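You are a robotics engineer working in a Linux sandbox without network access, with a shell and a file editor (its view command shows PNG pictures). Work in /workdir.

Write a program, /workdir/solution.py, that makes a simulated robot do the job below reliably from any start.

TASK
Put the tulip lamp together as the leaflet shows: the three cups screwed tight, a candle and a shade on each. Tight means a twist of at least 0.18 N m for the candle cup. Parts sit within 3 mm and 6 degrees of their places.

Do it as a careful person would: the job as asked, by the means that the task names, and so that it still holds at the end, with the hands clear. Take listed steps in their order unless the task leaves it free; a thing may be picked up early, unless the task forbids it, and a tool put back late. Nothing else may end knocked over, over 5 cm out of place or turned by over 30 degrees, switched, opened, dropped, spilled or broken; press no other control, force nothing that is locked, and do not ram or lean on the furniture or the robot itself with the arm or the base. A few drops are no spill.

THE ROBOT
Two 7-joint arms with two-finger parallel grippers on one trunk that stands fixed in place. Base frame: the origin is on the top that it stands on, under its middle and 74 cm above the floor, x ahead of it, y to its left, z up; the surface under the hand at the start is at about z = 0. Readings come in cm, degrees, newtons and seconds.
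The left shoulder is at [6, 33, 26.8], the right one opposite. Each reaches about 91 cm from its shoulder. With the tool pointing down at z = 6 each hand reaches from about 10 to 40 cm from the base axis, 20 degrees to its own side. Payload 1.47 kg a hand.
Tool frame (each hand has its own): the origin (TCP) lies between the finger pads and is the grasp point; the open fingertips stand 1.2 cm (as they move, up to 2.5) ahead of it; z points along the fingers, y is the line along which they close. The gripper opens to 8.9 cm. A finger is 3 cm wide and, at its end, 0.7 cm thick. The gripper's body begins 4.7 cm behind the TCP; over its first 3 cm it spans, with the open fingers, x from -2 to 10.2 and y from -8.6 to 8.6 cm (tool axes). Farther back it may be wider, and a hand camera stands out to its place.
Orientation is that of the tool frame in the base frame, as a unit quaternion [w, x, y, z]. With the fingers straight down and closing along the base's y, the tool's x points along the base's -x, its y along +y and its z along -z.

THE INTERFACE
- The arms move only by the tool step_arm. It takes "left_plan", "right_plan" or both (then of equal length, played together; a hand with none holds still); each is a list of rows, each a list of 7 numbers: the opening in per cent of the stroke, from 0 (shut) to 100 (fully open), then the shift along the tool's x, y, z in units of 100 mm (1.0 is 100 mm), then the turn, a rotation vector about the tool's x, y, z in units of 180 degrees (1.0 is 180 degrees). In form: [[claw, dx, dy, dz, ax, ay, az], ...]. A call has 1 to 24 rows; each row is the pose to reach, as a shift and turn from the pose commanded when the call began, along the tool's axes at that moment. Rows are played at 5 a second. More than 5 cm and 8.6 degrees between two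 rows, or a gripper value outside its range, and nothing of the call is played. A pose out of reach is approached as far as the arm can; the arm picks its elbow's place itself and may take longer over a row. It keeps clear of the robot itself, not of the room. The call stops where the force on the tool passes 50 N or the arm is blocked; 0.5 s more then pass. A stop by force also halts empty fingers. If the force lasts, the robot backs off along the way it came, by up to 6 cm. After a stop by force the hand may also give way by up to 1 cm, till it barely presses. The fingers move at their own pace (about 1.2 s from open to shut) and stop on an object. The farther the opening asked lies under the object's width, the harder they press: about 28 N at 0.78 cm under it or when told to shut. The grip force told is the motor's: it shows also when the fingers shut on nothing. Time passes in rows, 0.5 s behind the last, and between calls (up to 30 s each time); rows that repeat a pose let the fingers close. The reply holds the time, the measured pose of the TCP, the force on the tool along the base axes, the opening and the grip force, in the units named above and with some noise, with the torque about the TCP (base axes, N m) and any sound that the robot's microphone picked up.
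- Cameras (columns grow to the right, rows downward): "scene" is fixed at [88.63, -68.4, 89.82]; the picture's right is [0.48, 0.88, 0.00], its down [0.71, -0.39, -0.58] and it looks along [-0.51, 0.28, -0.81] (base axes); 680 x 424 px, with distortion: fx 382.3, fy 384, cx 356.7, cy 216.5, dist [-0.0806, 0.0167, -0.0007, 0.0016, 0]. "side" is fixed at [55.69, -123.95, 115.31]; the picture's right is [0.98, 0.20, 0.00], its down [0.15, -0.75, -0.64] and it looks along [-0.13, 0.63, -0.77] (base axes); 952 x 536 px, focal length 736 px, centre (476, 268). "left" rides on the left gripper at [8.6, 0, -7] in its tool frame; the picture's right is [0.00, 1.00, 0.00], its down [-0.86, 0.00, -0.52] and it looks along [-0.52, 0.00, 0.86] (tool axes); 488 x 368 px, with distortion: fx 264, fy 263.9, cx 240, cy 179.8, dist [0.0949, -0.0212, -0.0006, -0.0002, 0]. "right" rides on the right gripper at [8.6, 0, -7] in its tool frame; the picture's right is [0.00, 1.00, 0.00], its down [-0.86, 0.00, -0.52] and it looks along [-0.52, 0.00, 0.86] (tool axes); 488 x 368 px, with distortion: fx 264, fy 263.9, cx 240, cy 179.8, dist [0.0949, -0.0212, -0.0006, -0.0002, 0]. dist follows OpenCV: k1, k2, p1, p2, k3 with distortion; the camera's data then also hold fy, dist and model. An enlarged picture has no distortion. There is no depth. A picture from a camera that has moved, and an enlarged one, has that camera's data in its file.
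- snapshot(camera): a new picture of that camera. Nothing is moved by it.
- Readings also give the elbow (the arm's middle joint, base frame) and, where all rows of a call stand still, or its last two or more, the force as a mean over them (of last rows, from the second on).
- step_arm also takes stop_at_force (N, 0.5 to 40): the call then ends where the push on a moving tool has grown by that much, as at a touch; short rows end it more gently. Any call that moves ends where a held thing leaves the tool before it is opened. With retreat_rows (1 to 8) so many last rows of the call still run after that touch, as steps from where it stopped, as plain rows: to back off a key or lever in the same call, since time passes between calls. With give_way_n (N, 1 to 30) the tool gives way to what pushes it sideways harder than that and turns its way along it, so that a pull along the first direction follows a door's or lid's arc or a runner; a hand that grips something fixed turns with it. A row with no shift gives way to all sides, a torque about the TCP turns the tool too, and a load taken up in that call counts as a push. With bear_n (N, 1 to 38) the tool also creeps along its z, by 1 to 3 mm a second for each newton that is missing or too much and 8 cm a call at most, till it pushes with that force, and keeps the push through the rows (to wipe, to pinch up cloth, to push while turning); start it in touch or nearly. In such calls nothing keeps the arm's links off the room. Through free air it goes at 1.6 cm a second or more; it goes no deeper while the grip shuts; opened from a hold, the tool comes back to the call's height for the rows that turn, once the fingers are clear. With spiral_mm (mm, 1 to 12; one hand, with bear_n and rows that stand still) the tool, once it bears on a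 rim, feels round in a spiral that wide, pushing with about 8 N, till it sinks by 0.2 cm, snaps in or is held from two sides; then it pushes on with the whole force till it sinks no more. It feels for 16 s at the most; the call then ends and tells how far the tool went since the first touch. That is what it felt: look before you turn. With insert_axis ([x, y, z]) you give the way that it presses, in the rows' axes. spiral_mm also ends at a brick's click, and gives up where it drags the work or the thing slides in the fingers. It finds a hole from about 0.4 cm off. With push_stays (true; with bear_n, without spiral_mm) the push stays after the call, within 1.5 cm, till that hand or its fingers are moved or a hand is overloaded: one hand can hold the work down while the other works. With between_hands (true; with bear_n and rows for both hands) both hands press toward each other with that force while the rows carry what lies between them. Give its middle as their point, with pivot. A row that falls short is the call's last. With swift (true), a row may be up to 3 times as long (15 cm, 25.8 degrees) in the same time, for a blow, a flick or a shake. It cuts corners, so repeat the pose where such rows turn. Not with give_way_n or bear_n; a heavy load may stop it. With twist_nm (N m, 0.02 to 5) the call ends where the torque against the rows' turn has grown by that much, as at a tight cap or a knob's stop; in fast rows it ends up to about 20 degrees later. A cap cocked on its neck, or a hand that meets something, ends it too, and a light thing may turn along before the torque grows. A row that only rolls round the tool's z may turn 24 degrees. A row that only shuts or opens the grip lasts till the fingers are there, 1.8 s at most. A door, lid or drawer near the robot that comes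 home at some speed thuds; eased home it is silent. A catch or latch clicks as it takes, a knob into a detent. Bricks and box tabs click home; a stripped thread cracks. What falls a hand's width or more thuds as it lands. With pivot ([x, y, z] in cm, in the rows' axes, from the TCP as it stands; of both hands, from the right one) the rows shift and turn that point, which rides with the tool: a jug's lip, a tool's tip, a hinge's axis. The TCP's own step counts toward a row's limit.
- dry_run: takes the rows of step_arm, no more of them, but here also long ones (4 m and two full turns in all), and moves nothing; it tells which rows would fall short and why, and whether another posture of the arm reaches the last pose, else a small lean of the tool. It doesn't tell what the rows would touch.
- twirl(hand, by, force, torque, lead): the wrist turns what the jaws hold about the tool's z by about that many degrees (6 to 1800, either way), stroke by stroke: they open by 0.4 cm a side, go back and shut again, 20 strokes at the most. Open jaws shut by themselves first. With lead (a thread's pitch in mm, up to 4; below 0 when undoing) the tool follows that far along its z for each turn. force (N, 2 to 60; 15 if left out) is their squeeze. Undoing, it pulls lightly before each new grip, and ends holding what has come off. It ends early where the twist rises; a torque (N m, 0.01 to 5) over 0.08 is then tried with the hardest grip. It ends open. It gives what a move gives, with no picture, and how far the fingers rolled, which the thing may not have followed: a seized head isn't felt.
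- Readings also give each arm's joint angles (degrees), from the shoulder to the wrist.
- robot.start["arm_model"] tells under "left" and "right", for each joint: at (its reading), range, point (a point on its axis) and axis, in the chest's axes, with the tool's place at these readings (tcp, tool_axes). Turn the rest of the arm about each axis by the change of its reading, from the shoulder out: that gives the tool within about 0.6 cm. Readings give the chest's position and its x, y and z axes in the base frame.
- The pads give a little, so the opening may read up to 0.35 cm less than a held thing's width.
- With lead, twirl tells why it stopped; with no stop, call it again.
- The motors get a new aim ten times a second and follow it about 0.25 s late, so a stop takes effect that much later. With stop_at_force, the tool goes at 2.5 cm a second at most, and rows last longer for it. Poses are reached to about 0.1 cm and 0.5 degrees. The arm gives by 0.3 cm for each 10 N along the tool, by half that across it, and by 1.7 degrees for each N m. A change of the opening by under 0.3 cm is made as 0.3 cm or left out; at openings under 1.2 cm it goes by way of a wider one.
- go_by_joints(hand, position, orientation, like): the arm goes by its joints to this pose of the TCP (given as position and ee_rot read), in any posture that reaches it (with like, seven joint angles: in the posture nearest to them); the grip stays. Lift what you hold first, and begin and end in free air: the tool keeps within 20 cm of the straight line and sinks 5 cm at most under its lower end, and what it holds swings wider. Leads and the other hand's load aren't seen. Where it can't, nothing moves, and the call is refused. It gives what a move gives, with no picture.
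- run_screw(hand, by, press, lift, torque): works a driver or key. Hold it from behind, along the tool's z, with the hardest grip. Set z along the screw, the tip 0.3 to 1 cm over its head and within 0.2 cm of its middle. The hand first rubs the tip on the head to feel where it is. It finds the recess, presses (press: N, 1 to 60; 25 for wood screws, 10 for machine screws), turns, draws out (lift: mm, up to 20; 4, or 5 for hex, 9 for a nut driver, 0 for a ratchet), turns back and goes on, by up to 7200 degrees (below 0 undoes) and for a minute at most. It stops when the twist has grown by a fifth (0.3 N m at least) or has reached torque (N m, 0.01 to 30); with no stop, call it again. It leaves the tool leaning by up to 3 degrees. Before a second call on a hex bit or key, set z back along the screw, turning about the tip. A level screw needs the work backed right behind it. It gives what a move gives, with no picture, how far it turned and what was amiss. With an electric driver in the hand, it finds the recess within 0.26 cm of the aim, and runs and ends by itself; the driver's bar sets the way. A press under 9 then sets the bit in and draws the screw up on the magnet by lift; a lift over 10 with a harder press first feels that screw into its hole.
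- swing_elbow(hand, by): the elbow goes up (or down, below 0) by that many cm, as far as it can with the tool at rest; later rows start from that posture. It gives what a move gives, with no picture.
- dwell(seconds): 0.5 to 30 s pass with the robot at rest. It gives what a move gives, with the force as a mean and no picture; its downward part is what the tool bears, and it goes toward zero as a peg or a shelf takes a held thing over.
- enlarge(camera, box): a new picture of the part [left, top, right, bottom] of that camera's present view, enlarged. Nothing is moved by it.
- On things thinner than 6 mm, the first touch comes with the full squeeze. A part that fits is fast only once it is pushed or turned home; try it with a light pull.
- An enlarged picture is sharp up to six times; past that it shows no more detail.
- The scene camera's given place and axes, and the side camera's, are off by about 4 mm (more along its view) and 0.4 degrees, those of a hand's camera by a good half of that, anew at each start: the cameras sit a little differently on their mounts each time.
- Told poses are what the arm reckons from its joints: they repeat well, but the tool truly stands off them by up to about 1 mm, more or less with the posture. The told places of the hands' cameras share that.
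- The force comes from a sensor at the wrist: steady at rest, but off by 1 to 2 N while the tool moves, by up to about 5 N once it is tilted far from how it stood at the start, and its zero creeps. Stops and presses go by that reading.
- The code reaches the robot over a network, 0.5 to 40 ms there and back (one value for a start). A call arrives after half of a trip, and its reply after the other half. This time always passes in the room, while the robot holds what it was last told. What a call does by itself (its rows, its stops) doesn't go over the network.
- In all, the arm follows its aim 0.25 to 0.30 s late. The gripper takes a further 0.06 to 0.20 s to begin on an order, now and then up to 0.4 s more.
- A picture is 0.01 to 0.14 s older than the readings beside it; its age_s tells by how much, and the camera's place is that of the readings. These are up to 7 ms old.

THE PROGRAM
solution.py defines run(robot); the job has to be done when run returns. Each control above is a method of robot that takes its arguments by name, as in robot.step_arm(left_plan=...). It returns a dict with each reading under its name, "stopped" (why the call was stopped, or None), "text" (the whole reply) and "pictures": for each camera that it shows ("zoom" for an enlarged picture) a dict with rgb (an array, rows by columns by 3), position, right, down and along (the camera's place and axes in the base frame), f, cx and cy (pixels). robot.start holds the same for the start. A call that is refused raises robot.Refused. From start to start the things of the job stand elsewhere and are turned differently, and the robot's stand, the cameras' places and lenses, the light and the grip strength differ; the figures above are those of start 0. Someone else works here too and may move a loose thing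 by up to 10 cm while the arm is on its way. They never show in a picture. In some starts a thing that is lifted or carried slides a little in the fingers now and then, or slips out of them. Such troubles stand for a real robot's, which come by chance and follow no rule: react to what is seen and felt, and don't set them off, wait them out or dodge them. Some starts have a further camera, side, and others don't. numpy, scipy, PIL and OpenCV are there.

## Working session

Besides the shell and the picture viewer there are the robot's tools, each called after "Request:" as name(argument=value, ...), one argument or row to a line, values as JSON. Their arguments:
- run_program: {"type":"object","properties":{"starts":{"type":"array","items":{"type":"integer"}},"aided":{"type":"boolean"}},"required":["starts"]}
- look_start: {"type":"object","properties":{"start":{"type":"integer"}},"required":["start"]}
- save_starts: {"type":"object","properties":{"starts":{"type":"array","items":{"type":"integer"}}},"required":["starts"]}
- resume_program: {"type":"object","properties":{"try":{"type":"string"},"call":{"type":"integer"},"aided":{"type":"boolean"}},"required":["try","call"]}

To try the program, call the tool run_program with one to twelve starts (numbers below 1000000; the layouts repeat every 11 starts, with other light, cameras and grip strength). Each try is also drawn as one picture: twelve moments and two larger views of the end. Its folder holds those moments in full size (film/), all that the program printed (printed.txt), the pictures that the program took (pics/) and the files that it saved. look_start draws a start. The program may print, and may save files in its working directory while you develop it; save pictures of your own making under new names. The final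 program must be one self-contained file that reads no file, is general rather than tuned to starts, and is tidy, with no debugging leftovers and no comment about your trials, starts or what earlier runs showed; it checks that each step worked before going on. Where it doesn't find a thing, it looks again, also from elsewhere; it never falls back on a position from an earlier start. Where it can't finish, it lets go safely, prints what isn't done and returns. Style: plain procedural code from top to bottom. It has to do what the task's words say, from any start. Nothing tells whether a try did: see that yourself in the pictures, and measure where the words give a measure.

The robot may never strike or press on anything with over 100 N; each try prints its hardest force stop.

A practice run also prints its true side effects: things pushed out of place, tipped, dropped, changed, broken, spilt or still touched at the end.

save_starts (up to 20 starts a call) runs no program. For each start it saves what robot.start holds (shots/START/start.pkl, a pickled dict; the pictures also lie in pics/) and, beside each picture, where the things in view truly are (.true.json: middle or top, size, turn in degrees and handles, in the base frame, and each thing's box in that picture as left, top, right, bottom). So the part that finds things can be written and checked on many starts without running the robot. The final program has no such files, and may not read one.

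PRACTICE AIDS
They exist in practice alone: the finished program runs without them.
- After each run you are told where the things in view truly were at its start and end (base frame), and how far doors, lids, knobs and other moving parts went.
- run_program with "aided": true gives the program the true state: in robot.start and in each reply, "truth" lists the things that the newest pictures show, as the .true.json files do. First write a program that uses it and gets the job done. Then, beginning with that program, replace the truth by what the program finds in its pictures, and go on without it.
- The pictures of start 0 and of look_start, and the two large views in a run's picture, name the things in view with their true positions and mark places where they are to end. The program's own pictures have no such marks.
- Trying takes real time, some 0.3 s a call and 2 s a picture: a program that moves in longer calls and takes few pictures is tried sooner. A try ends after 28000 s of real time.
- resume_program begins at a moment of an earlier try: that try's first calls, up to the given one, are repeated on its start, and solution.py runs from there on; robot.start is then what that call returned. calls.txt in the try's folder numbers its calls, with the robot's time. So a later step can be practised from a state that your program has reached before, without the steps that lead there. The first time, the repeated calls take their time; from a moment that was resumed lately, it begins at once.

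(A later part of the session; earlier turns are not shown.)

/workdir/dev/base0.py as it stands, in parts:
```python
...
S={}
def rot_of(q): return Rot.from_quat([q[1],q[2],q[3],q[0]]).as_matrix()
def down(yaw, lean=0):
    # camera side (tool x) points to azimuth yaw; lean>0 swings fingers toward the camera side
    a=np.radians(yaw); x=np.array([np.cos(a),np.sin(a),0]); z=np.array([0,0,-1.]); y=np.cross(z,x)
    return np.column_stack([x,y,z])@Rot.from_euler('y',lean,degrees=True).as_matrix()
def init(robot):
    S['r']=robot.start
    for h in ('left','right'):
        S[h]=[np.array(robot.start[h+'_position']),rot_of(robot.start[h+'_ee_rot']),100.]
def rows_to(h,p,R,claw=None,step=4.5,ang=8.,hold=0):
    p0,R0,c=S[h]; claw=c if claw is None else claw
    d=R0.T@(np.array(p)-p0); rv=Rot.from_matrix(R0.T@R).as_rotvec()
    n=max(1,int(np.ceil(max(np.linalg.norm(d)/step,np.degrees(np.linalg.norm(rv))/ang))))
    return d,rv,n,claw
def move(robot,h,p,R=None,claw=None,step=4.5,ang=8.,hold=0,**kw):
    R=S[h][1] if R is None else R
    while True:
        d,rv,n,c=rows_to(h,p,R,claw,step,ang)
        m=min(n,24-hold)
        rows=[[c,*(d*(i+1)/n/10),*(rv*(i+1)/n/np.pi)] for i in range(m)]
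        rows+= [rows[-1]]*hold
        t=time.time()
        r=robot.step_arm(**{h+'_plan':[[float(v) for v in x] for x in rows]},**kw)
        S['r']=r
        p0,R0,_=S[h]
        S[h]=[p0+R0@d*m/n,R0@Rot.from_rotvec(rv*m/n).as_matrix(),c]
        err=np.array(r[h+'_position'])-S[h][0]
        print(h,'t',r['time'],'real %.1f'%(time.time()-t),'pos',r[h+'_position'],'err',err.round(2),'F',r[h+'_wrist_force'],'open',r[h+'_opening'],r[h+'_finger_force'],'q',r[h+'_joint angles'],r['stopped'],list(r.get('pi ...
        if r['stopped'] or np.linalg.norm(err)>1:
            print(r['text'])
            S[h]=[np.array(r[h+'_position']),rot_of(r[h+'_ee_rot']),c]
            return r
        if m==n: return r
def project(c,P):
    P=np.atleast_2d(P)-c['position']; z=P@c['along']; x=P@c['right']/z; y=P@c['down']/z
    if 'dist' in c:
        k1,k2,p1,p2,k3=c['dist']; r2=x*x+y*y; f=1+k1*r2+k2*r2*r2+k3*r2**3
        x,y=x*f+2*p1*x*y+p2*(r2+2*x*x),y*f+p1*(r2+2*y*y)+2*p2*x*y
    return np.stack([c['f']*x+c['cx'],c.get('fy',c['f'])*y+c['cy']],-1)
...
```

View /workdir/runs/004_start10/film.png

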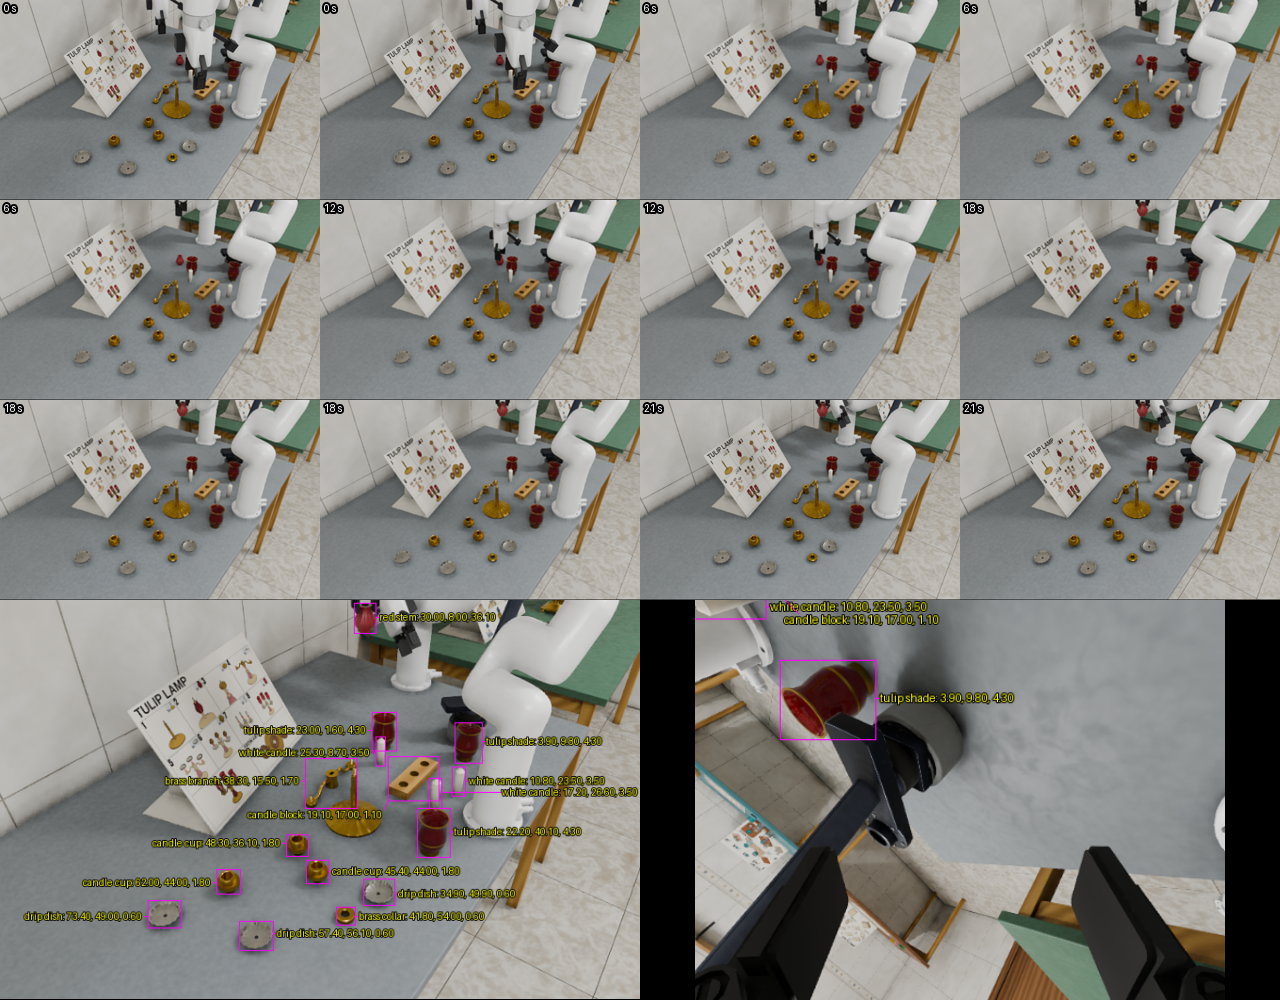

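```bash
cd /workdir; sed -i "s/^        print(h,'t',r\['time'\]/        if S.get('v',1): print(h,'t',r['time']/" dev/base0.py; cat >> dev/base0.py <<'EOF'
def tip(w): 
    s=(3.5465-(8.89-w)/2)/5.5
    return 1.2+5.5*np.sqrt(1-s*s)-4.204
def pct(w): return float(np.clip(w/8.89*100,0,100))
def zoom(robot,h,P,span):
    if h in ('left','right'):
        c=dict(robot.start['pictures'][h]); R0=rot_of(robot.start[h+'_ee_rot']); p0=np.array(robot.start[h+'_position'])
        R=rot_of(S['r'][h+'_ee_rot'])@R0.T
        c['position']=R@(c['position']-p0)+S['r'][h+'_position']
        for k in ('right','down','along'): c[k]=R@c[k]
    else: c=robot.start['pictures'][h]
    u,v=project(c,P)[0]; d=(np.array(P)-c['position'])@c['along']; w=span/d*c['f']/2
    H,W=c['rgb'].shape[:2]
    box=[int(np.clip(a,0,b)) for a,b in zip([u-w*W/H,v-w,u+w*W/H,v+w],[W,H,W,H])]
    return robot.enlarge(camera=h,box=box)['pictures']['zoom']
EOF
cat dev/base0.py - > solution.py <<'EOF'
def run(robot):
    init(robot); S['v']=0
    h='left'
    sc=robot.start['pictures']['scene']
    items=[('stem',(27.2,-8.4),3.9,2.9,150),('collar',(41.8,54.0),0.25,3.4,135),('branch',(38.3,15.5),1.0,2.6,48),('dish',(57.4,56.1),0.25,5.5,180),('cup',(62,44),1.2,4.2,180),('candle',(25.3,8.7),4.5,1.9,90),('shade',(22.2,40.1),7.0,5.7,120)]
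    mid=sc['position']+sc['along']*40
    Rs=np.column_stack([sc['along'],np.cross(sc['down'],sc['along']),sc['down']])
    move(robot,'right',[30,-12,35])
    out={}
    for name,xy,zt,w,yaw in items:
        R=down(yaw); z=zt+tip(w)
        move(robot,h,[*xy,30],R,claw=pct(min(8.89,(4.4 if name=='stem' else w)+2)))
        move(robot,h,[*xy,z+9],R)
        o=out[name]={}
        o['hover']=zoom(robot,h,[*xy,zt],8)
        move(robot,h,[*xy,z],R)
        o['at']=zoom(robot,h,[*xy,zt],8)
        r=move(robot,h,[*xy,z],R,claw=pct(w-0.6),hold=2)
        print(name,r['left_opening'],r['left_position'],z)
        move(robot,h,[*xy,30],R)
        o['held']=zoom(robot,h,[*xy,30-z+zt],8)
        move(robot,h,[42,55,42],down(230))
        hgt={'stem':5.2,'collar':1.2,'branch':3.4,'dish':1.2,'cup':3.6,'candle':7,'shade':8.5}[name]
        def show(Rt,key,pts=((0,0,0),),span=max(hgt+1.5,5)):
            r=move(robot,h,mid-Rt@np.array([0,0,z-hgt/2]),Rt)
            for i,q in enumerate(pts):
                o[key+str(i)]=(zoom(robot,'scene',mid+Rt@np.array(q),span),r['left_position'],r['left_ee_rot'],z)
        show(Rs,'side')
        if name=='branch':
            show(Rs@Rot.from_euler('z',-88,degrees=True).as_matrix(),'long',((-6.5,0,0),(0,0,0),(6.5,0,0)),5.5)
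            show(Rs,'side')
        show(Rs@Rot.from_euler('y',-55,degrees=True).as_matrix(),'under',span=max(hgt,6))
        show(Rs@Rot.from_euler('y',25,degrees=True).as_matrix(),'over',span=max(hgt+1.5,6))
        move(robot,h,[42,55,42],down(230))
        move(robot,h,[*xy,30],R)
        move(robot,h,[*xy,z+1.5],R)
        move(robot,h,[*xy,z-0.2],R,stop_at_force=3)
        move(robot,h,S[h][0],R,claw=pct(min(8.89,w+2.5)),hold=2)
        move(robot,h,[*xy,30],R)
        pickle.dump(out,open('parts.pkl','wb'))
EOF
```

```text
(no output)
```

Request:
run_program(
  starts=[10],
)

```text
start 10: the program ran to its end; ended at 219 s after 154 calls; force stops 0; side effects: none; picture: runs/005_start10/film.png
truly, at the start (base frame, cm): red stem middle [27.2, -8.4, 2.6], turned -122.0 degrees; brass collar middle [41.8, 54.0, 0.6], turned 164.0 degrees; brass branch middle [38.3, 15.5, 1.7], turned -132.0 degrees; drip dish middle [34.9, 49.9, 0.6], turned 75.0 degrees; white candle middle [17.2, 26.6, 3.5], turned -40.0 degrees; tulip shade middle [22.2, 40.1, 4.3], turned -98.0 degrees; drip dish middle [57.4, 56.1, 0.6], turned 108.0 degrees; white candle middle [25.3, 8.7, 3.5], turned -64.0 degrees; tulip shade middle [23.0, 1.6, 4.3], turned -30.0 degrees; drip dish middle [73.4, 49.0, 0.6], turned 24.0 degrees; white candle middle [10.8, 23.5, 3.5], turned 83.0 degrees; tulip shade middle [3.9, 9.8, 4.3], turned 141.0 degrees; candle cup middle [45.4, 44.0, 1.8], turned -94.0 degrees; candle cup middle [62.0, 44.0, 1.8], turned -55.0 degrees; candle cup middle [48.3, 36.1, 1.8], turned -45.0 degrees; lamp leaflet middle [62.1, 6.2, 13.3], turned -121.0 degrees
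truly, at the end (base frame, cm): red stem middle [27.2, -8.4, 2.6], turned -122.0 degrees; brass collar middle [41.9, 54.0, 0.6], turned 164.0 degrees; brass branch middle [38.4, 15.6, 1.7], turned -132.0 degrees; drip dish middle [34.9, 49.9, 0.6], turned 75.0 degrees; white candle middle [17.2, 26.6, 3.5], turned -40.0 degrees; tulip shade middle [21.6, 41.5, 4.3], turned -103.0 degrees; drip dish middle [57.3, 56.0, 0.6], turned 108.0 degrees; white candle middle [25.2, 8.9, 3.5], turned -64.0 degrees; tulip shade middle [23.0, 1.6, 4.3], turned -30.0 degrees; drip dish middle [73.4, 49.0, 0.6], turned 24.0 degrees; white candle middle [10.8, 23.5, 3.5], turned 83.0 degrees; tulip shade middle [3.9, 9.8, 4.3], turned 141.0 degrees; candle cup middle [45.4, 44.0, 1.8], turned -94.0 degrees; candle cup middle [62.0, 43.8, 1.8], turned -55.0 degrees; candle cup middle [48.3, 36.1, 1.8], turned -45.0 degrees; lamp foot middle [35.6, 28.1, 6.7], turned -135.0 degrees
 the shoulder); short by 1.9 cm and 4.0 degrees)
right_position: [30.03, -11.94, 35.06]
right_ee_rot: [0.001, 0.0, 1.0, 0.001]
right_wrist_force: [0.1, -0.2, -0.1]
right_wrist_torque: [0.04, 0.01, -0.01]
right_opening: 8.88
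right_finger_force: 0.0
right_joint angles: [41.8, -30.7, -0.4, 125.2, -0.2, 85.4, -138.6]
right_elbow: [-1.8, -40.0, 54.71]
left joints allow a turn about the tool's z of: [360.0, 0.0]
chest position: [0.01, -0.0, 26.83]
chest axes: [[1.0, 0.0, 0.0], [0.0, 1.0, 0.0], [0.0, 0.0, 1.0]]
time: 207.6
left_position: [46.51, 77.14, 50.1]
left_ee_rot: [0.305, -0.592, 0.7, 0.258]
left_wrist_force: [-0.3, -0.4, 0.7]
left_wrist_torque: [-0.04, -0.01, -0.03]
left_opening: 5.2
left_finger_force: 0.0
left_joint angles: [-175.2, -84.0, 38.2, 87.0, 89.7, 94.9, 175.3]
left_elbow: [34.9, 33.79, 34.01]
left hand out of reach, approached as far as the arm can: row 7 (row 7: joint 1, 7 at its end (1 is at the shoulder); short by 0.4 cm and 4.0 degrees)
right_position: [30.02, -11.93, 35.06]
right_ee_rot: [0.001, -0.001, 1.0, 0.001]
right_wrist_force: [0.1, 0.0, 0.0]
right_wrist_torque: [0.01, 0.02, -0.01]
right_opening: 8.88
right_finger_force: 0.1
right_joint angles: [41.8, -30.7, -0.4, 125.2, -0.2, 85.4, -138.6]
right_elbow: [-1.8, -40.0, 54.71]
left joints allow a turn about the tool's z of: [350.0, 0.0]
chest position: [0.01, -0.0, 26.83]
chest axes: [[1.0, 0.0001, 0.0], [-0.0001, 1.0, 0.0], [0.0, 0.0, 1.0]]
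time: 216.3
left_position: [22.37, 40.14, 10.66]
left_ee_rot: [0.002, 0.5, 0.866, 0.004]
left_wrist_force: [0.0, 0.0, 1.5]
left_wrist_torque: [0.02, -0.03, 0.0]
left_opening: 5.2
left_finger_force: 0.3
left_joint angles: [-40.5, -66.1, 24.4, 180.6, 24.7, 65.1, 79.1]
left_elbow: [-11.5, 15.21, 43.0]
left hand out of reach, approached as far as the arm can: row 1 (row 1: the arm would meet the robot's body; short by 1.5 cm and 0.0 degrees)
right_position: [30.03, -11.93, 35.06]
right_ee_rot: [0.001, -0.001, 1.0, 0.001]
right_wrist_force: [0.0, 0.0, 0.1]
right_wrist_torque: [0.01, 0.01, 0.0]
right_opening: 8.88
right_finger_force: 0.0
right_joint angles: [41.8, -30.7, -0.4, 125.2, -0.2, 85.4, -138.6]
right_elbow: [-1.78, -39.99, 54.7]
left joints allow a turn about the tool's z of: [260.0, 0.0]
chest position: [0.01, -0.0, 26.83]
chest axes: [[1.0, 0.0, 0.0], [0.0, 1.0, 0.0], [0.0, 0.0, 1.0]]
stopped in row 1 (left hand): the force on the tool changed by as much as was asked; the commanded pose now lies on the row's line, as far along as the tool got
```

```bash
cd /workdir; ls runs/005_start10/; grep -E "^(stem|collar|branch|dish|cup|candle|shade)" runs/005_start10/printed.txt; grep -E "out of reach" runs/005_start10/printed.txt | cut -c1-200 | sort | uniq -c; python3 -c "
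import pickle,cv2,numpy as np,glob
o=pickle.load(open(glob.glob('runs/005_start10/**/parts.pkl',recursive=True)[0],'rb'))
rows=[]
for n in o:
    im=[]
    for k in ['side0','under0','over0']:
        i=o[n][k][0]['rgb'][:,90:590]; im.append(cv2.resize(i,(400,340),interpolation=cv2.INTER_AREA))
    im.append(cv2.resize(o[n]['held']['rgb'],(446,340)))
    rows.append(np.hstack(im))
cv2.imwrite('m1.png',np.vstack(rows[:4])[:,:,::-1]);cv2.imwrite('m2.png',np.vstack(rows[4:])[:,:,::-1])
"
```

```text
calls.txt
film
film.png
parts.pkl
pics
printed.txt
solution.py
stem 2.37 [28.12, -2.47, 30.42] 6.368279940755956
collar 3.39 [41.93, 54.23, 2.69] 2.687286405805157
branch 2.69 [38.25, 15.54, 3.47] 3.4813256740142613
dish 5.31 [57.49, 56.03, 2.39] 2.424990997288951
cup 4.16 [62.06, 43.98, 3.52] 3.563159188062155
candle 1.92 [25.27, 8.61, 7.32] 6.995758881078333
shade 4.93 [22.18, 40.09, 9.1] 9.138144275494417
      1 left hand out of reach, approached as far as the arm can: row 1 (row 1: the arm would meet the other arm; short by 3.0 cm and 3.0 degrees)
      1 left hand out of reach, approached as far as the arm can: row 1 (row 1: the arm would meet the other arm; short by 3.9 cm and 0.0 degrees)
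      1 left hand out of reach, approached as far as the arm can: row 1 (row 1: the arm would meet the other arm; short by 4.0 cm and 2.0 degrees)
      2 left hand out of reach, approached as far as the arm can: row 1 (row 1: the arm would meet the other arm; short by 4.1 cm and 1.0 degrees)
      1 left hand out of reach, approached as far as the arm can: row 1 (row 1: the arm would meet the robot's body; short by 1.5 cm and 0.0 degrees)
      1 left hand out of reach, approached as far as the arm can: row 1 (row 1: the arm would meet the robot's body; short by 3.1 cm and 1.0 degrees)
      1 left hand out of reach, approached as far as the arm can: row 1 (row 1: the arm would meet the robot's body; short by 4.3 cm and 2.0 degrees)
      1 left hand out of reach, approached as far as the arm can: row 13 (row 13: the arm would meet the other arm; short by 0.7 cm and 0.0 degrees)
      1 left hand out of reach, approached as far as the arm can: row 14 (row 14: the arm would meet the robot's body; short by 3.6 cm and 4.0 degrees)
      1 left hand out of reach, approached as far as the arm can: row 6 (row 6: joint 1, 7 at its end (1 is at the shoulder); short by 2.2 cm and 4.0 degrees)
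      2 left hand out of reach, approached as far as the arm can: row 7 (row 7: joint 1, 7 at its end (1 is at the shoulder); short by 0.3 cm and 4.0 degrees)
      1 left hand out of reach, approached as far as the arm can: row 7 (row 7: joint 1, 7 at its end (1 is at the shoulder); short by 0.4 cm and 4.0 degrees)
      1 left hand out of reach, approached as far as the arm can: row 7 (row 7: joint 1, 7 at its end (1 is at the shoulder); short by 0.4 cm and 8.0 degrees)
      1 left hand out of reach, approached as far as the arm can: row 7 (row 7: joint 1, 7 at its end (1 is at the shoulder); short by 0.5 cm and 8.0 degrees)
      1 left hand out of reach, approached as far as the arm can: row 7 (row 7: joint 1, 7 at its end (1 is at the shoulder); short by 1.7 cm and 3.0 degrees)
      3 left hand out of reach, approached as far as the arm can: row 7 (row 7: joint 1, 7 at its end (1 is at the shoulder); short by 1.9 cm and 4.0 degrees)
      1 left hand out of reach, approached as far as the arm can: row 7 (row 7: joint 1, 7 at its end (1 is at the shoulder); short by 2.1 cm and 4.0 degrees)
```

View /workdir/m1.png

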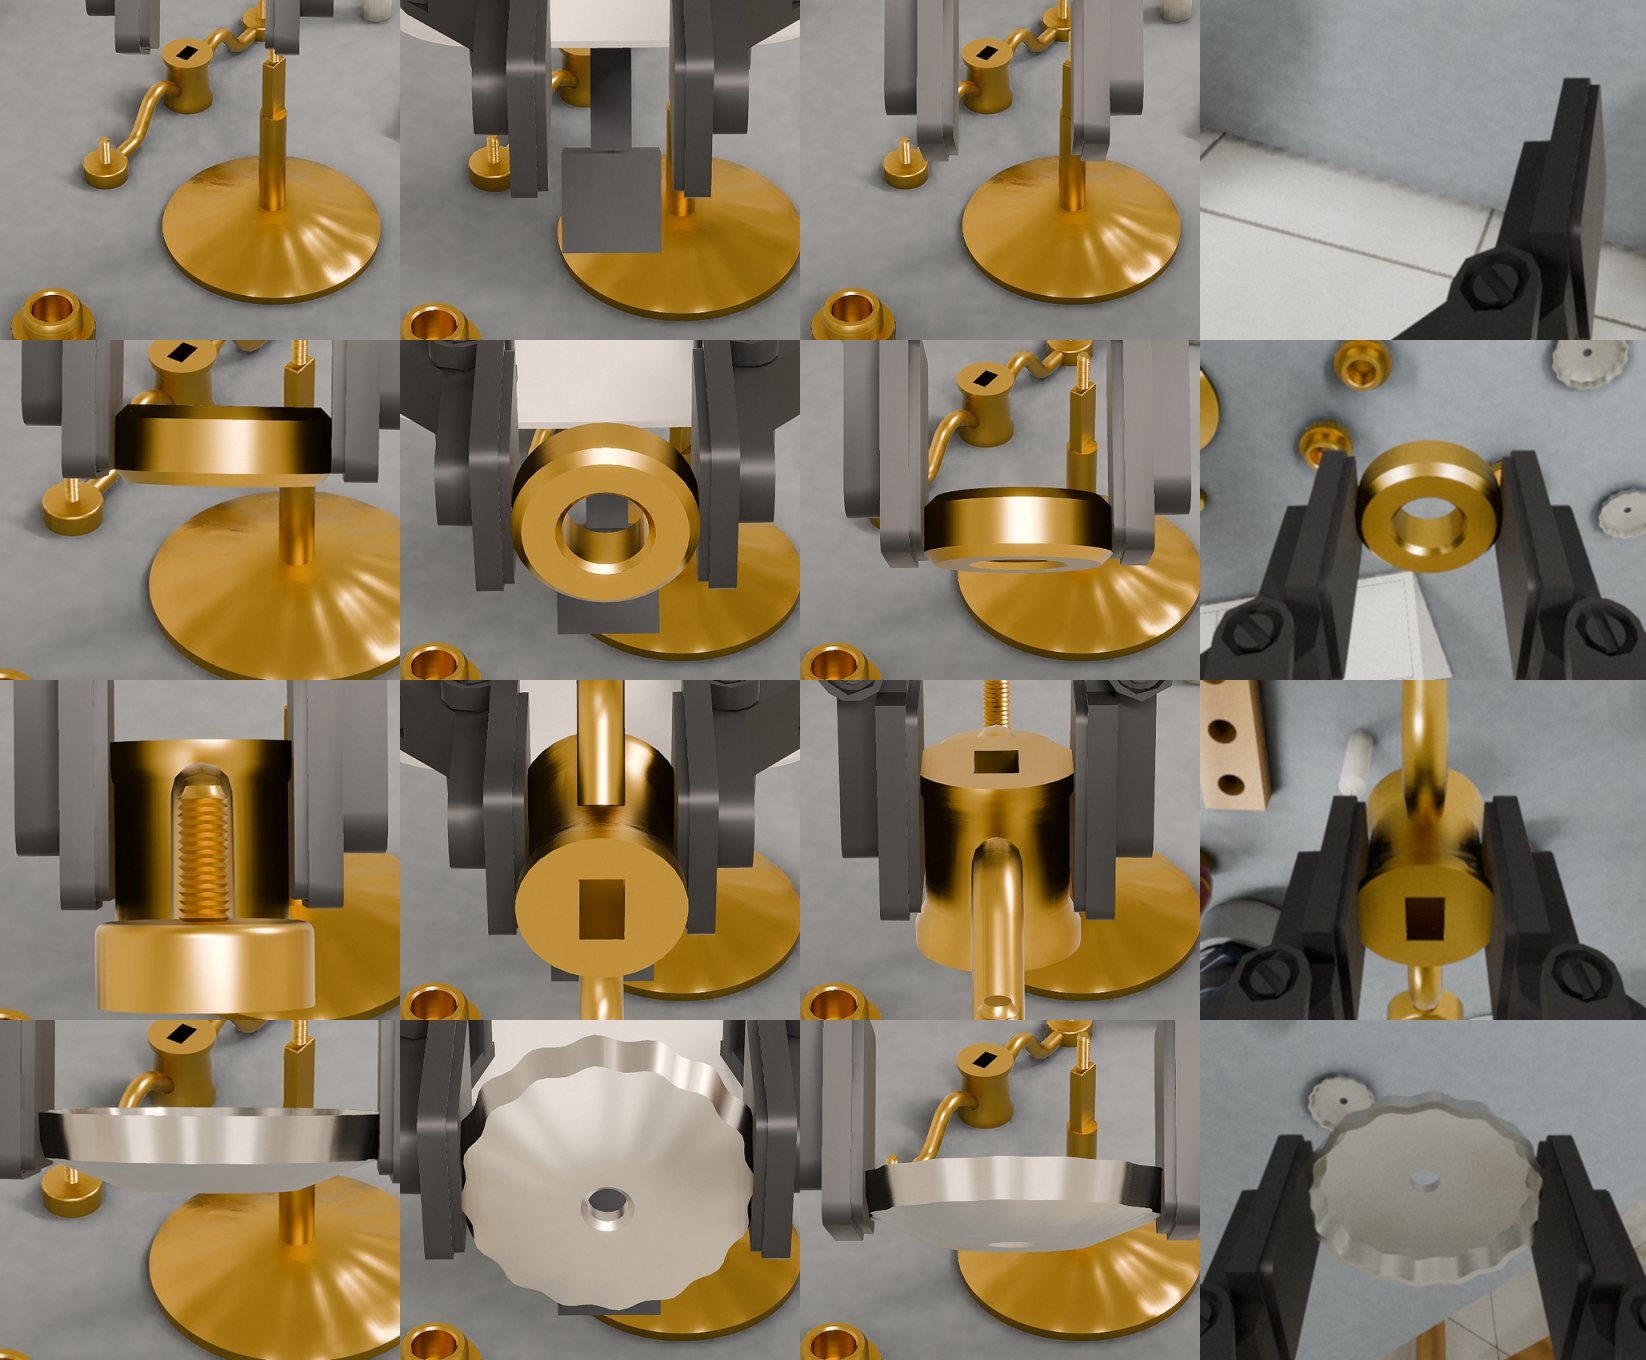

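View /workdir/m2.png

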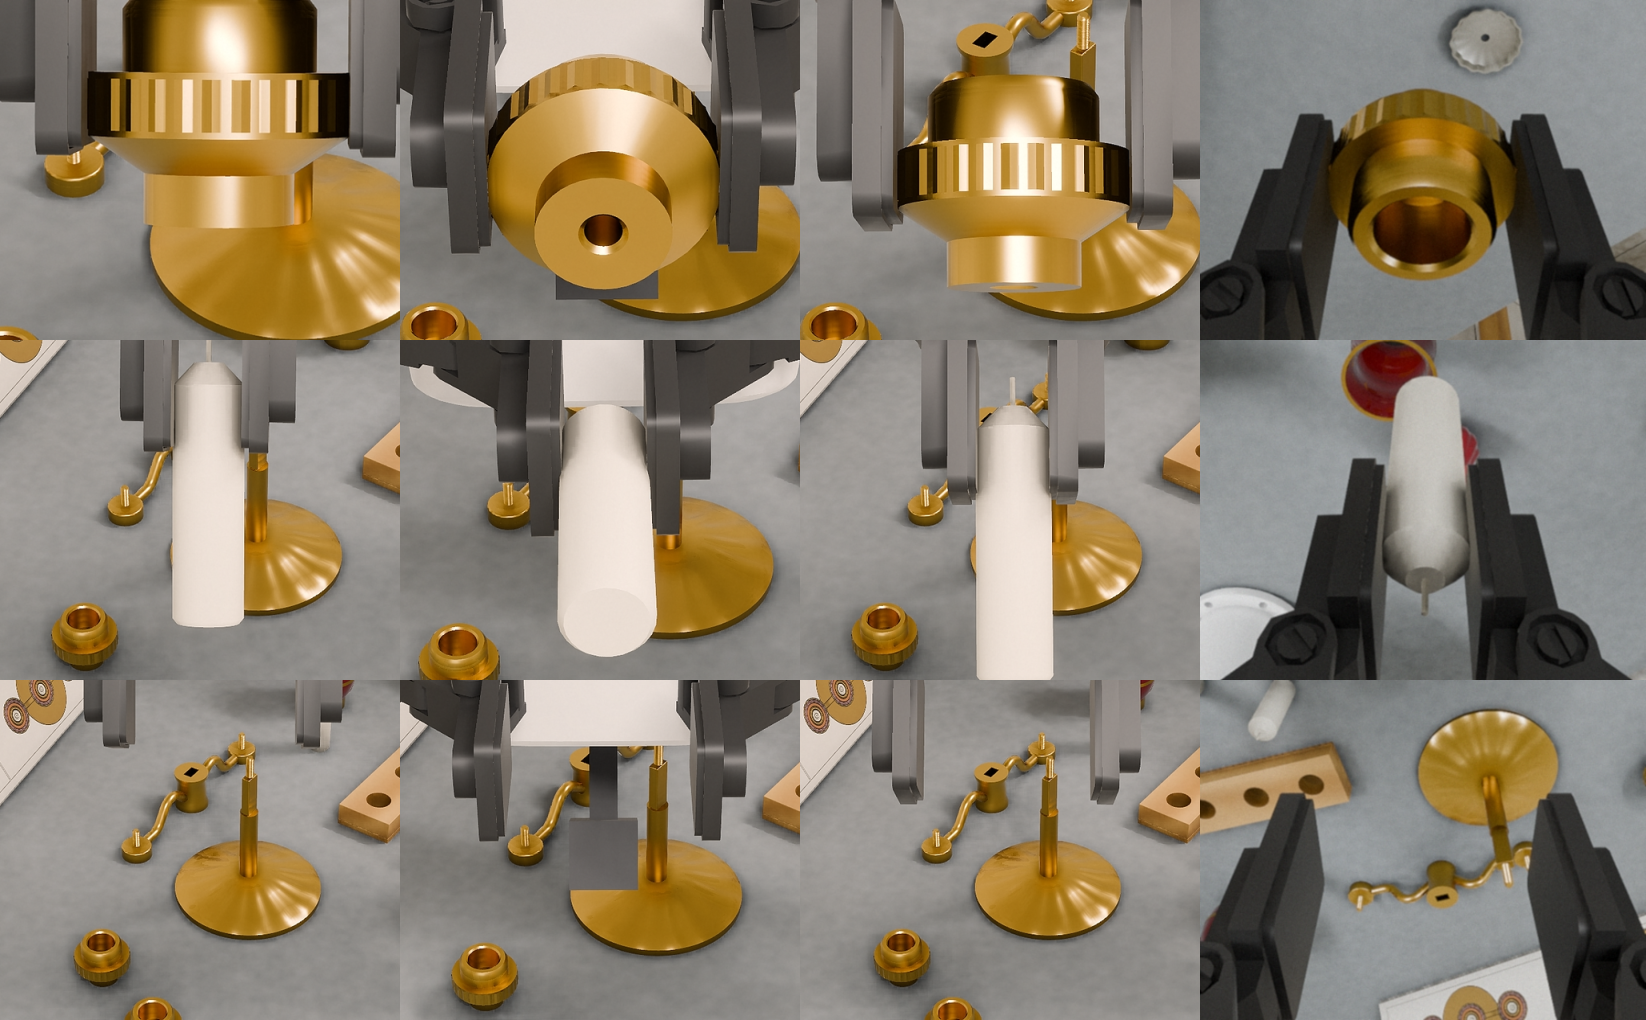

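```bash
cd /workdir; cp runs/005_start10/parts.pkl dev/parts1.pkl; python3 -c "
import pickle,cv2,numpy as np,glob
o=pickle.load(open('dev/parts1.pkl','rb'))
a=np.hstack([cv2.resize(o['branch']['long%d'%i][0]['rgb'],(488,304),interpolation=cv2.INTER_AREA) for i in range(3)])
b=np.hstack([cv2.resize(o[n][k]['rgb'],(488,368)) for n,k in [('shade','hover'),('shade','at'),('dish','hover')]])
cv2.imwrite('m1.png',np.vstack([a,b])[:,:,::-1])
"; grep -E "^time|left_position|left_opening|left_finger|reach|stopped" runs/005_start10/printed.txt | tail -52 | head -24 | cut -c1-170
```

```text
left_finger_force: 17.9
left hand out of reach, approached as far as the arm can: row 7 (row 7: joint 1, 7 at its end (1 is at the shoulder); short by 0.4 cm and 8.0 degrees)
time: 124.9
left_position: [57.42, 56.06, 2.44]
left_opening: 5.31
left_finger_force: 18.0
stopped in row 1 (left hand): the force on the tool changed by as much as was asked; the commanded pose now lies on the row's line, as far along as the tool got
time: 140.5
left_position: [46.37, 76.87, 48.32]
left_opening: 4.16
left_finger_force: 16.5
left hand out of reach, approached as far as the arm can: row 7 (row 7: joint 1, 7 at its end (1 is at the shoulder); short by 1.9 cm and 4.0 degrees)
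time: 146.4
left_position: [42.54, 62.01, 29.09]
left_opening: 4.16
left_finger_force: 16.1
time: 170.5
left_position: [46.36, 75.87, 49.33]
left_opening: 1.92
left_finger_force: 16.5
left hand out of reach, approached as far as the arm can: row 7 (row 7: joint 1, 7 at its end (1 is at the shoulder); short by 2.1 cm and 4.0 degrees)
time: 174.7
left_position: [46.54, 77.89, 49.4]
left_opening: 1.92
```

View /workdir/m1.png

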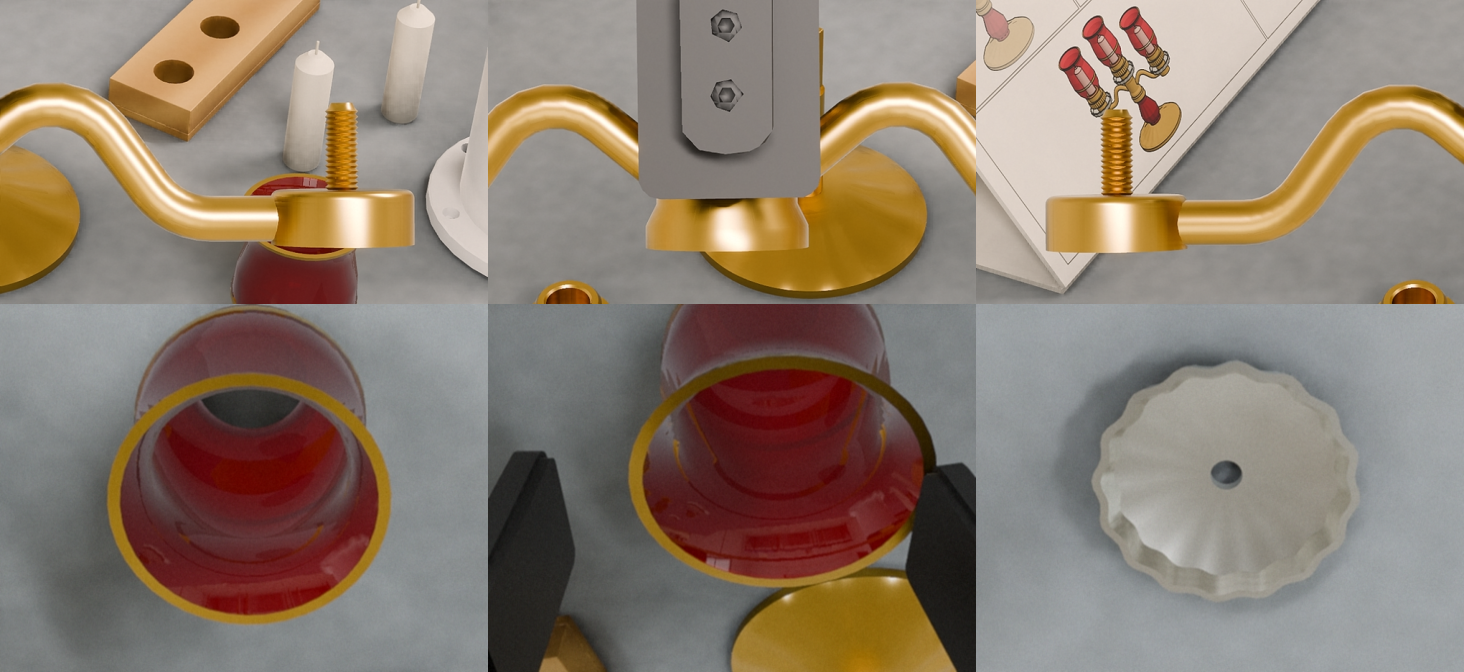

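```bash
cd /workdir; cat > dev/ortho.py <<'EOF'
import pickle,cv2,numpy as np,sys,json,glob
sys.path.insert(0,'dev')
from base0 import project
ims=[]
for n in [0,1,2,4,5,6,7,8,9,10]:
    s=pickle.load(open(f'shots/{n}/start.pkl','rb'))
    c=s['pictures']['scene' if n in (1,2,5,9,10,0) else 'side']
    k=2.4
    xs=np.arange(-35,125,1/k); ys=np.arange(95,-95,-1/k)
    X,Y=np.meshgrid(xs,ys); P=np.stack([X,Y,0*X],-1).reshape(-1,3)
    uv=project(c,P).reshape(*X.shape,2).astype(np.float32)
    im=cv2.remap(c['rgb'],uv[...,0],uv[...,1],cv2.INTER_LINEAR)
    f=lambda x,y:(int((x+35)*k),int((95-y)*k))
    for r in (50,60,70): cv2.circle(im,f(0,0),int(r*k),(255,255,0),1)
    for p in [(0,0),(6,33),(6,-33)]: cv2.circle(im,f(*p),3,(255,0,0),-1)
    cv2.putText(im,str(n),(10,30),0,1,(255,0,0),2)
    ims.append(im)
cv2.imwrite('m1.png',np.vstack([np.hstack(ims[:5]),np.hstack(ims[5:])])[:,:,::-1])
EOF
python3 dev/ortho.py
```

```text
(no output)
```

View /workdir/m1.png

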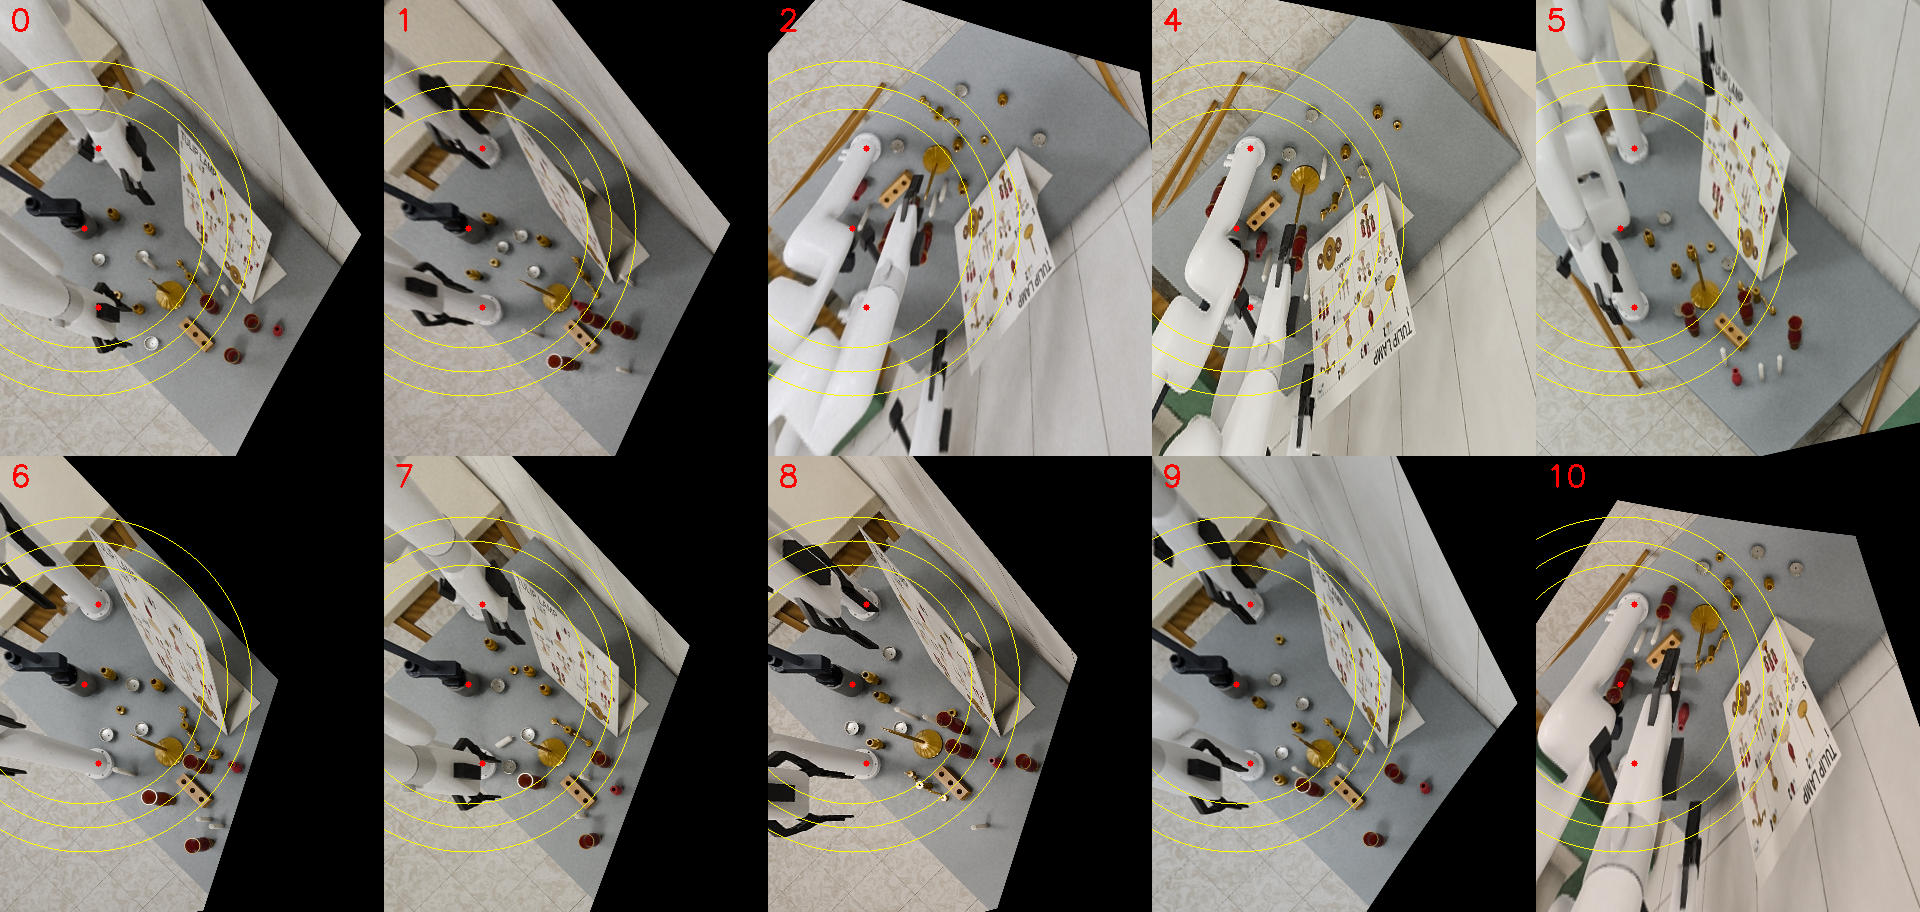

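```bash
cd /workdir; cat > dev/kin0.py <<'EOF'
def turn_about(axis, ang):
    K=np.array([[0,-axis[2],axis[1]],[axis[2],0,-axis[0]],[-axis[1],axis[0],0]])
    return np.eye(3)+np.sin(ang)[:,None,None]*K+(1-np.cos(ang))[:,None,None]*(K@K)
def fk(h,q):
    m=S['model'][h]; q=np.atleast_2d(q); n=len(q)
    R=np.tile(np.eye(3),(n,1,1)); t=np.tile(S['chest'],(n,1)); pts=[]; axs=[]
    for i in range(7):
        a=np.array(m['axis'][i]); a=a/np.linalg.norm(a); p=np.array(m['point'][i])
        pts.append(R@p+t); axs.append(R@a)
        R=R@turn_about(a,np.radians(q[:,i]-m['at'][i])); t=pts[-1]-R@p
    return R@np.array(m['tcp'])+t, R@np.array(m['tool_axes']).T, np.stack(pts,1), np.stack(axs,1)
def ik(h,P,R):
    m=S['model'][h]; P=np.atleast_2d(P).astype(float); R=R.reshape(-1,3,3); n=len(P)
    sgn=np.sign(m['axis'][0][2]); d=P-R[:,:,2]*24.7-np.array(m['point'][0])
    az=np.degrees(np.arctan2(d[:,1],d[:,0]))
    q=np.tile([0,-15.,0,115,0,80,0],(n,1)); q[:,0]=sgn*az
    q[:,6]=(sgn*(az-np.degrees(np.arctan2(R[:,1,0],R[:,0,0])))+180)%360-180
    free=[0,1,3,4,5,6]
    for it in range(40):
        p,r,pts,axs=fk(h,q)
        e=np.hstack([P-p,20*Rot.from_matrix(R@r.transpose(0,2,1)).as_rotvec()])
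        J=np.concatenate([np.cross(axs,p[:,None]-pts),20*axs],2)[:,free]
        dq=np.degrees(np.linalg.solve(J@J.transpose(0,2,1)+1*np.eye(6),J@e[:,:,None])[:,:,0])
        q[:,free]+=dq*np.minimum(1,20/(np.abs(dq).max(1,keepdims=True)+1e-9))
    q[:,6]=(q[:,6]+180)%360-180
    lo,hi=np.array(m['range']).T
    return q,(np.linalg.norm(e,axis=1)<0.05)&((q>lo+2)&(q<hi-2)).all(1)
def init2(robot):
    init(robot); S['model']=robot.start['arm_model']; S['chest']=np.array(robot.start['chest position'])
def jump(robot,h,p,R):
    q,ok=ik(h,p,R)
    t=time.time()
    r=robot.go_by_joints(hand=h,position=[float(v) for v in p],orientation=[float(v) for v in np.roll(Rot.from_matrix(R).as_quat(),1)],like=[float(v) for v in q[0]])
    S['r']=r; S[h]=[np.array(p,float),R,S[h][2]]
    if S.get('v',1): print('jump',h,'t',r['time'],'real %.1f'%(time.time()-t),(np.array(r[h+'_position'])-p).round(2),q[0].round(0),ok[0],r[h+'_joint angles'],r['stopped'])
    if r['stopped']: print(r['text']); raise SystemExit
    return r
EOF
python3 - <<'EOF'
import pickle
exec(open('dev/base0.py').read()); exec(open('dev/kin0.py').read())
class Rb: start=pickle.load(open('shots/10/start.pkl','rb'))
init2(Rb)
np.set_printoptions(suppress=True,linewidth=150)
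for h in ('left','right'):
    p,r,pts,axs=fk(h,np.zeros(7)); print(p.round(2),r.round(3),pts.round(2),axs.round(3))
    b=np.array([6,33 if h=='left' else -33,0])
    for rr in (15,18,21,25,40,60,70,72):
        print(rr,[ (lambda q,ok:(q[0].round(0),ok[0]))(*ik(h,b+[rr*.866,rr*.5,z],down(80))) for z in (3,25)])
EOF
```

```text
[[ -4.08  32.99 115.06]] [[[-1.  0. -0.]
  [-0. -1. -0.]
  [-0. -0.  1.]]] [[[  6.01  33.    26.83]
  [  6.01  33.    26.83]
  [  6.01  33.    56.13]
  [ 11.27  33.    56.13]
  [  3.52  32.99  90.38]
  [  3.52  32.99  90.38]
  [ -4.08  32.99 100.08]]] [[[ 0.  0. -1.]
  [ 0.  1.  0.]
  [ 0.  0. -1.]
  [ 0.  1.  0.]
  [ 0.  0. -1.]
  [ 0.  1.  0.]
  [ 0.  0. -1.]]]
15 [(array([-30., -58.,   0., 194.,  -0.,  44.,  50.]), np.False_), (array([-30., -73.,   0., 160.,  -0.,  93.,  50.]), np.True_)]
18 [(array([-30., -37.,   0., 187.,   0.,  30.,  50.]), np.False_), (array([-30., -65.,   0., 158.,  -0.,  86.,  50.]), np.True_)]
21 [(array([-30., -26.,   0., 181.,   0.,  25.,  50.]), np.False_), (array([-30., -57.,   0., 156.,  -0.,  81.,  50.]), np.True_)]
25 [(array([-30., -15.,   0., 173.,   0.,  22.,  50.]), np.True_), (array([-30., -47.,   0., 151.,   0.,  75.,  50.]), np.True_)]
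40 [(array([-30.,  10.,   0., 144.,   0.,  27.,  50.]), np.True_), (array([-30., -14.,   0., 128.,   0.,  66.,  50.]), np.True_)]
60 [(array([-30.,  39.,   0.,  95.,   0.,  45.,  50.]), np.True_), (array([-30.,  25.,   0.,  80.,   0.,  75.,  50.]), np.True_)]
70 [(array([-30.,  62.,   0.,  55.,   0.,  63.,  50.]), np.True_), (array([-30.,  56.,   0.,  30.,   0.,  93.,  50.]), np.False_)]
72 [(array([-30.,  71.,   0.,  37.,   0.,  72.,  50.]), np.True_), (array([-30.,  50.,   0.,  41.,   0.,  84.,  50.]), np.False_)]
[[ -4.08 -33.   115.07]] [[[-1. -0. -0.]
  [ 0. -1.  0.]
  [-0.  0.  1.]]] [[[  6.01 -33.    26.83]
  [  6.01 -33.    26.83]
  [  6.02 -33.    56.13]
  [ 11.26 -33.    56.14]
  [  3.51 -33.    90.39]
  [  3.51 -33.    90.39]
  [ -4.09 -33.   100.1 ]]] [[[ 0.  0.  1.]
  [ 0.  1.  0.]
  [ 0. -0.  1.]
  [ 0.  1.  0.]
  [ 0.  0.  1.]
  [ 0.  1.  0.]
  [-0.  0.  1.]]]
15 [(array([ 30., -58.,   0., 194.,  -0.,  44., -50.]), np.False_), (array([ 30., -73.,   0., 160.,  -0.,  93., -50.]), np.True_)]
18 [(array([ 30., -37.,   0., 187.,  -0.,  30., -50.]), np.False_), (array([ 30., -65.,   0., 158.,   0.,  86., -50.]), np.True_)]
21 [(array([ 30., -26.,   0., 181.,  -0.,  25., -50.]), np.False_), (array([ 30., -57.,   0., 156.,   0.,  81., -50.]), np.True_)]
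25 [(array([ 30., -15.,   0., 173.,  -0.,  22., -50.]), np.True_), (array([ 30., -47.,   0., 151.,   0.,  75., -50.]), np.True_)]
40 [(array([ 30.,  10.,   0., 144.,  -0.,  27., -50.]), np.True_), (array([ 30., -14.,   0., 128.,  -0.,  66., -50.]), np.True_)]
60 [(array([ 30.,  39.,   0.,  95.,  -0.,  45., -50.]), np.True_), (array([ 30.,  25.,   0.,  80.,  -0.,  75., -50.]), np.True_)]
70 [(array([ 30.,  62.,   0.,  55.,   0.,  63., -50.]), np.True_), (array([ 30.,  56.,   0.,  30.,  -0.,  93., -50.]), np.False_)]
72 [(array([ 30.,  71.,   0.,  37.,   0.,  72., -50.]), np.True_), (array([ 30.,  50.,   0.,  41.,  -0.,  84., -50.]), np.False_)]
```

```bash
cd /workdir; cat dev/base0.py dev/kin0.py - > solution.py <<'EOF'
def dry(robot,h,p,R,claw=70):
    d,rv,n,c=rows_to(h,p,R)
    return robot.dry_run(**{h+'_plan':[[claw,*[float(v) for v in d/10],*[float(v) for v in rv/np.pi]]]})['text']
def run(robot):
    init2(robot); S['v']=1
    h='left'
    move(robot,'right',[38,3,38]);
    jump(robot,'right',[30,-14,40],down(120))
    jump(robot,'right',[22,-25,40],down(30))
    jump(robot,h,[35,33,30],down(90))
    jump(robot,h,[31,33,22],down(0))
    t=time.time()
    for r in (9,11,13,15,18,21):
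        for yaw,lean in ((0,0),(90,0),(0,-25),(90,0)):
            print(r,yaw,lean,dry(robot,h,[6+r,33,2.6],down(yaw,lean))[30:])
    print(time.time()-t)
    for c in (80,60,40,20,0,100):
        r=move(robot,h,S[h][0],claw=c); 
EOF
```

```text
(no output)
```

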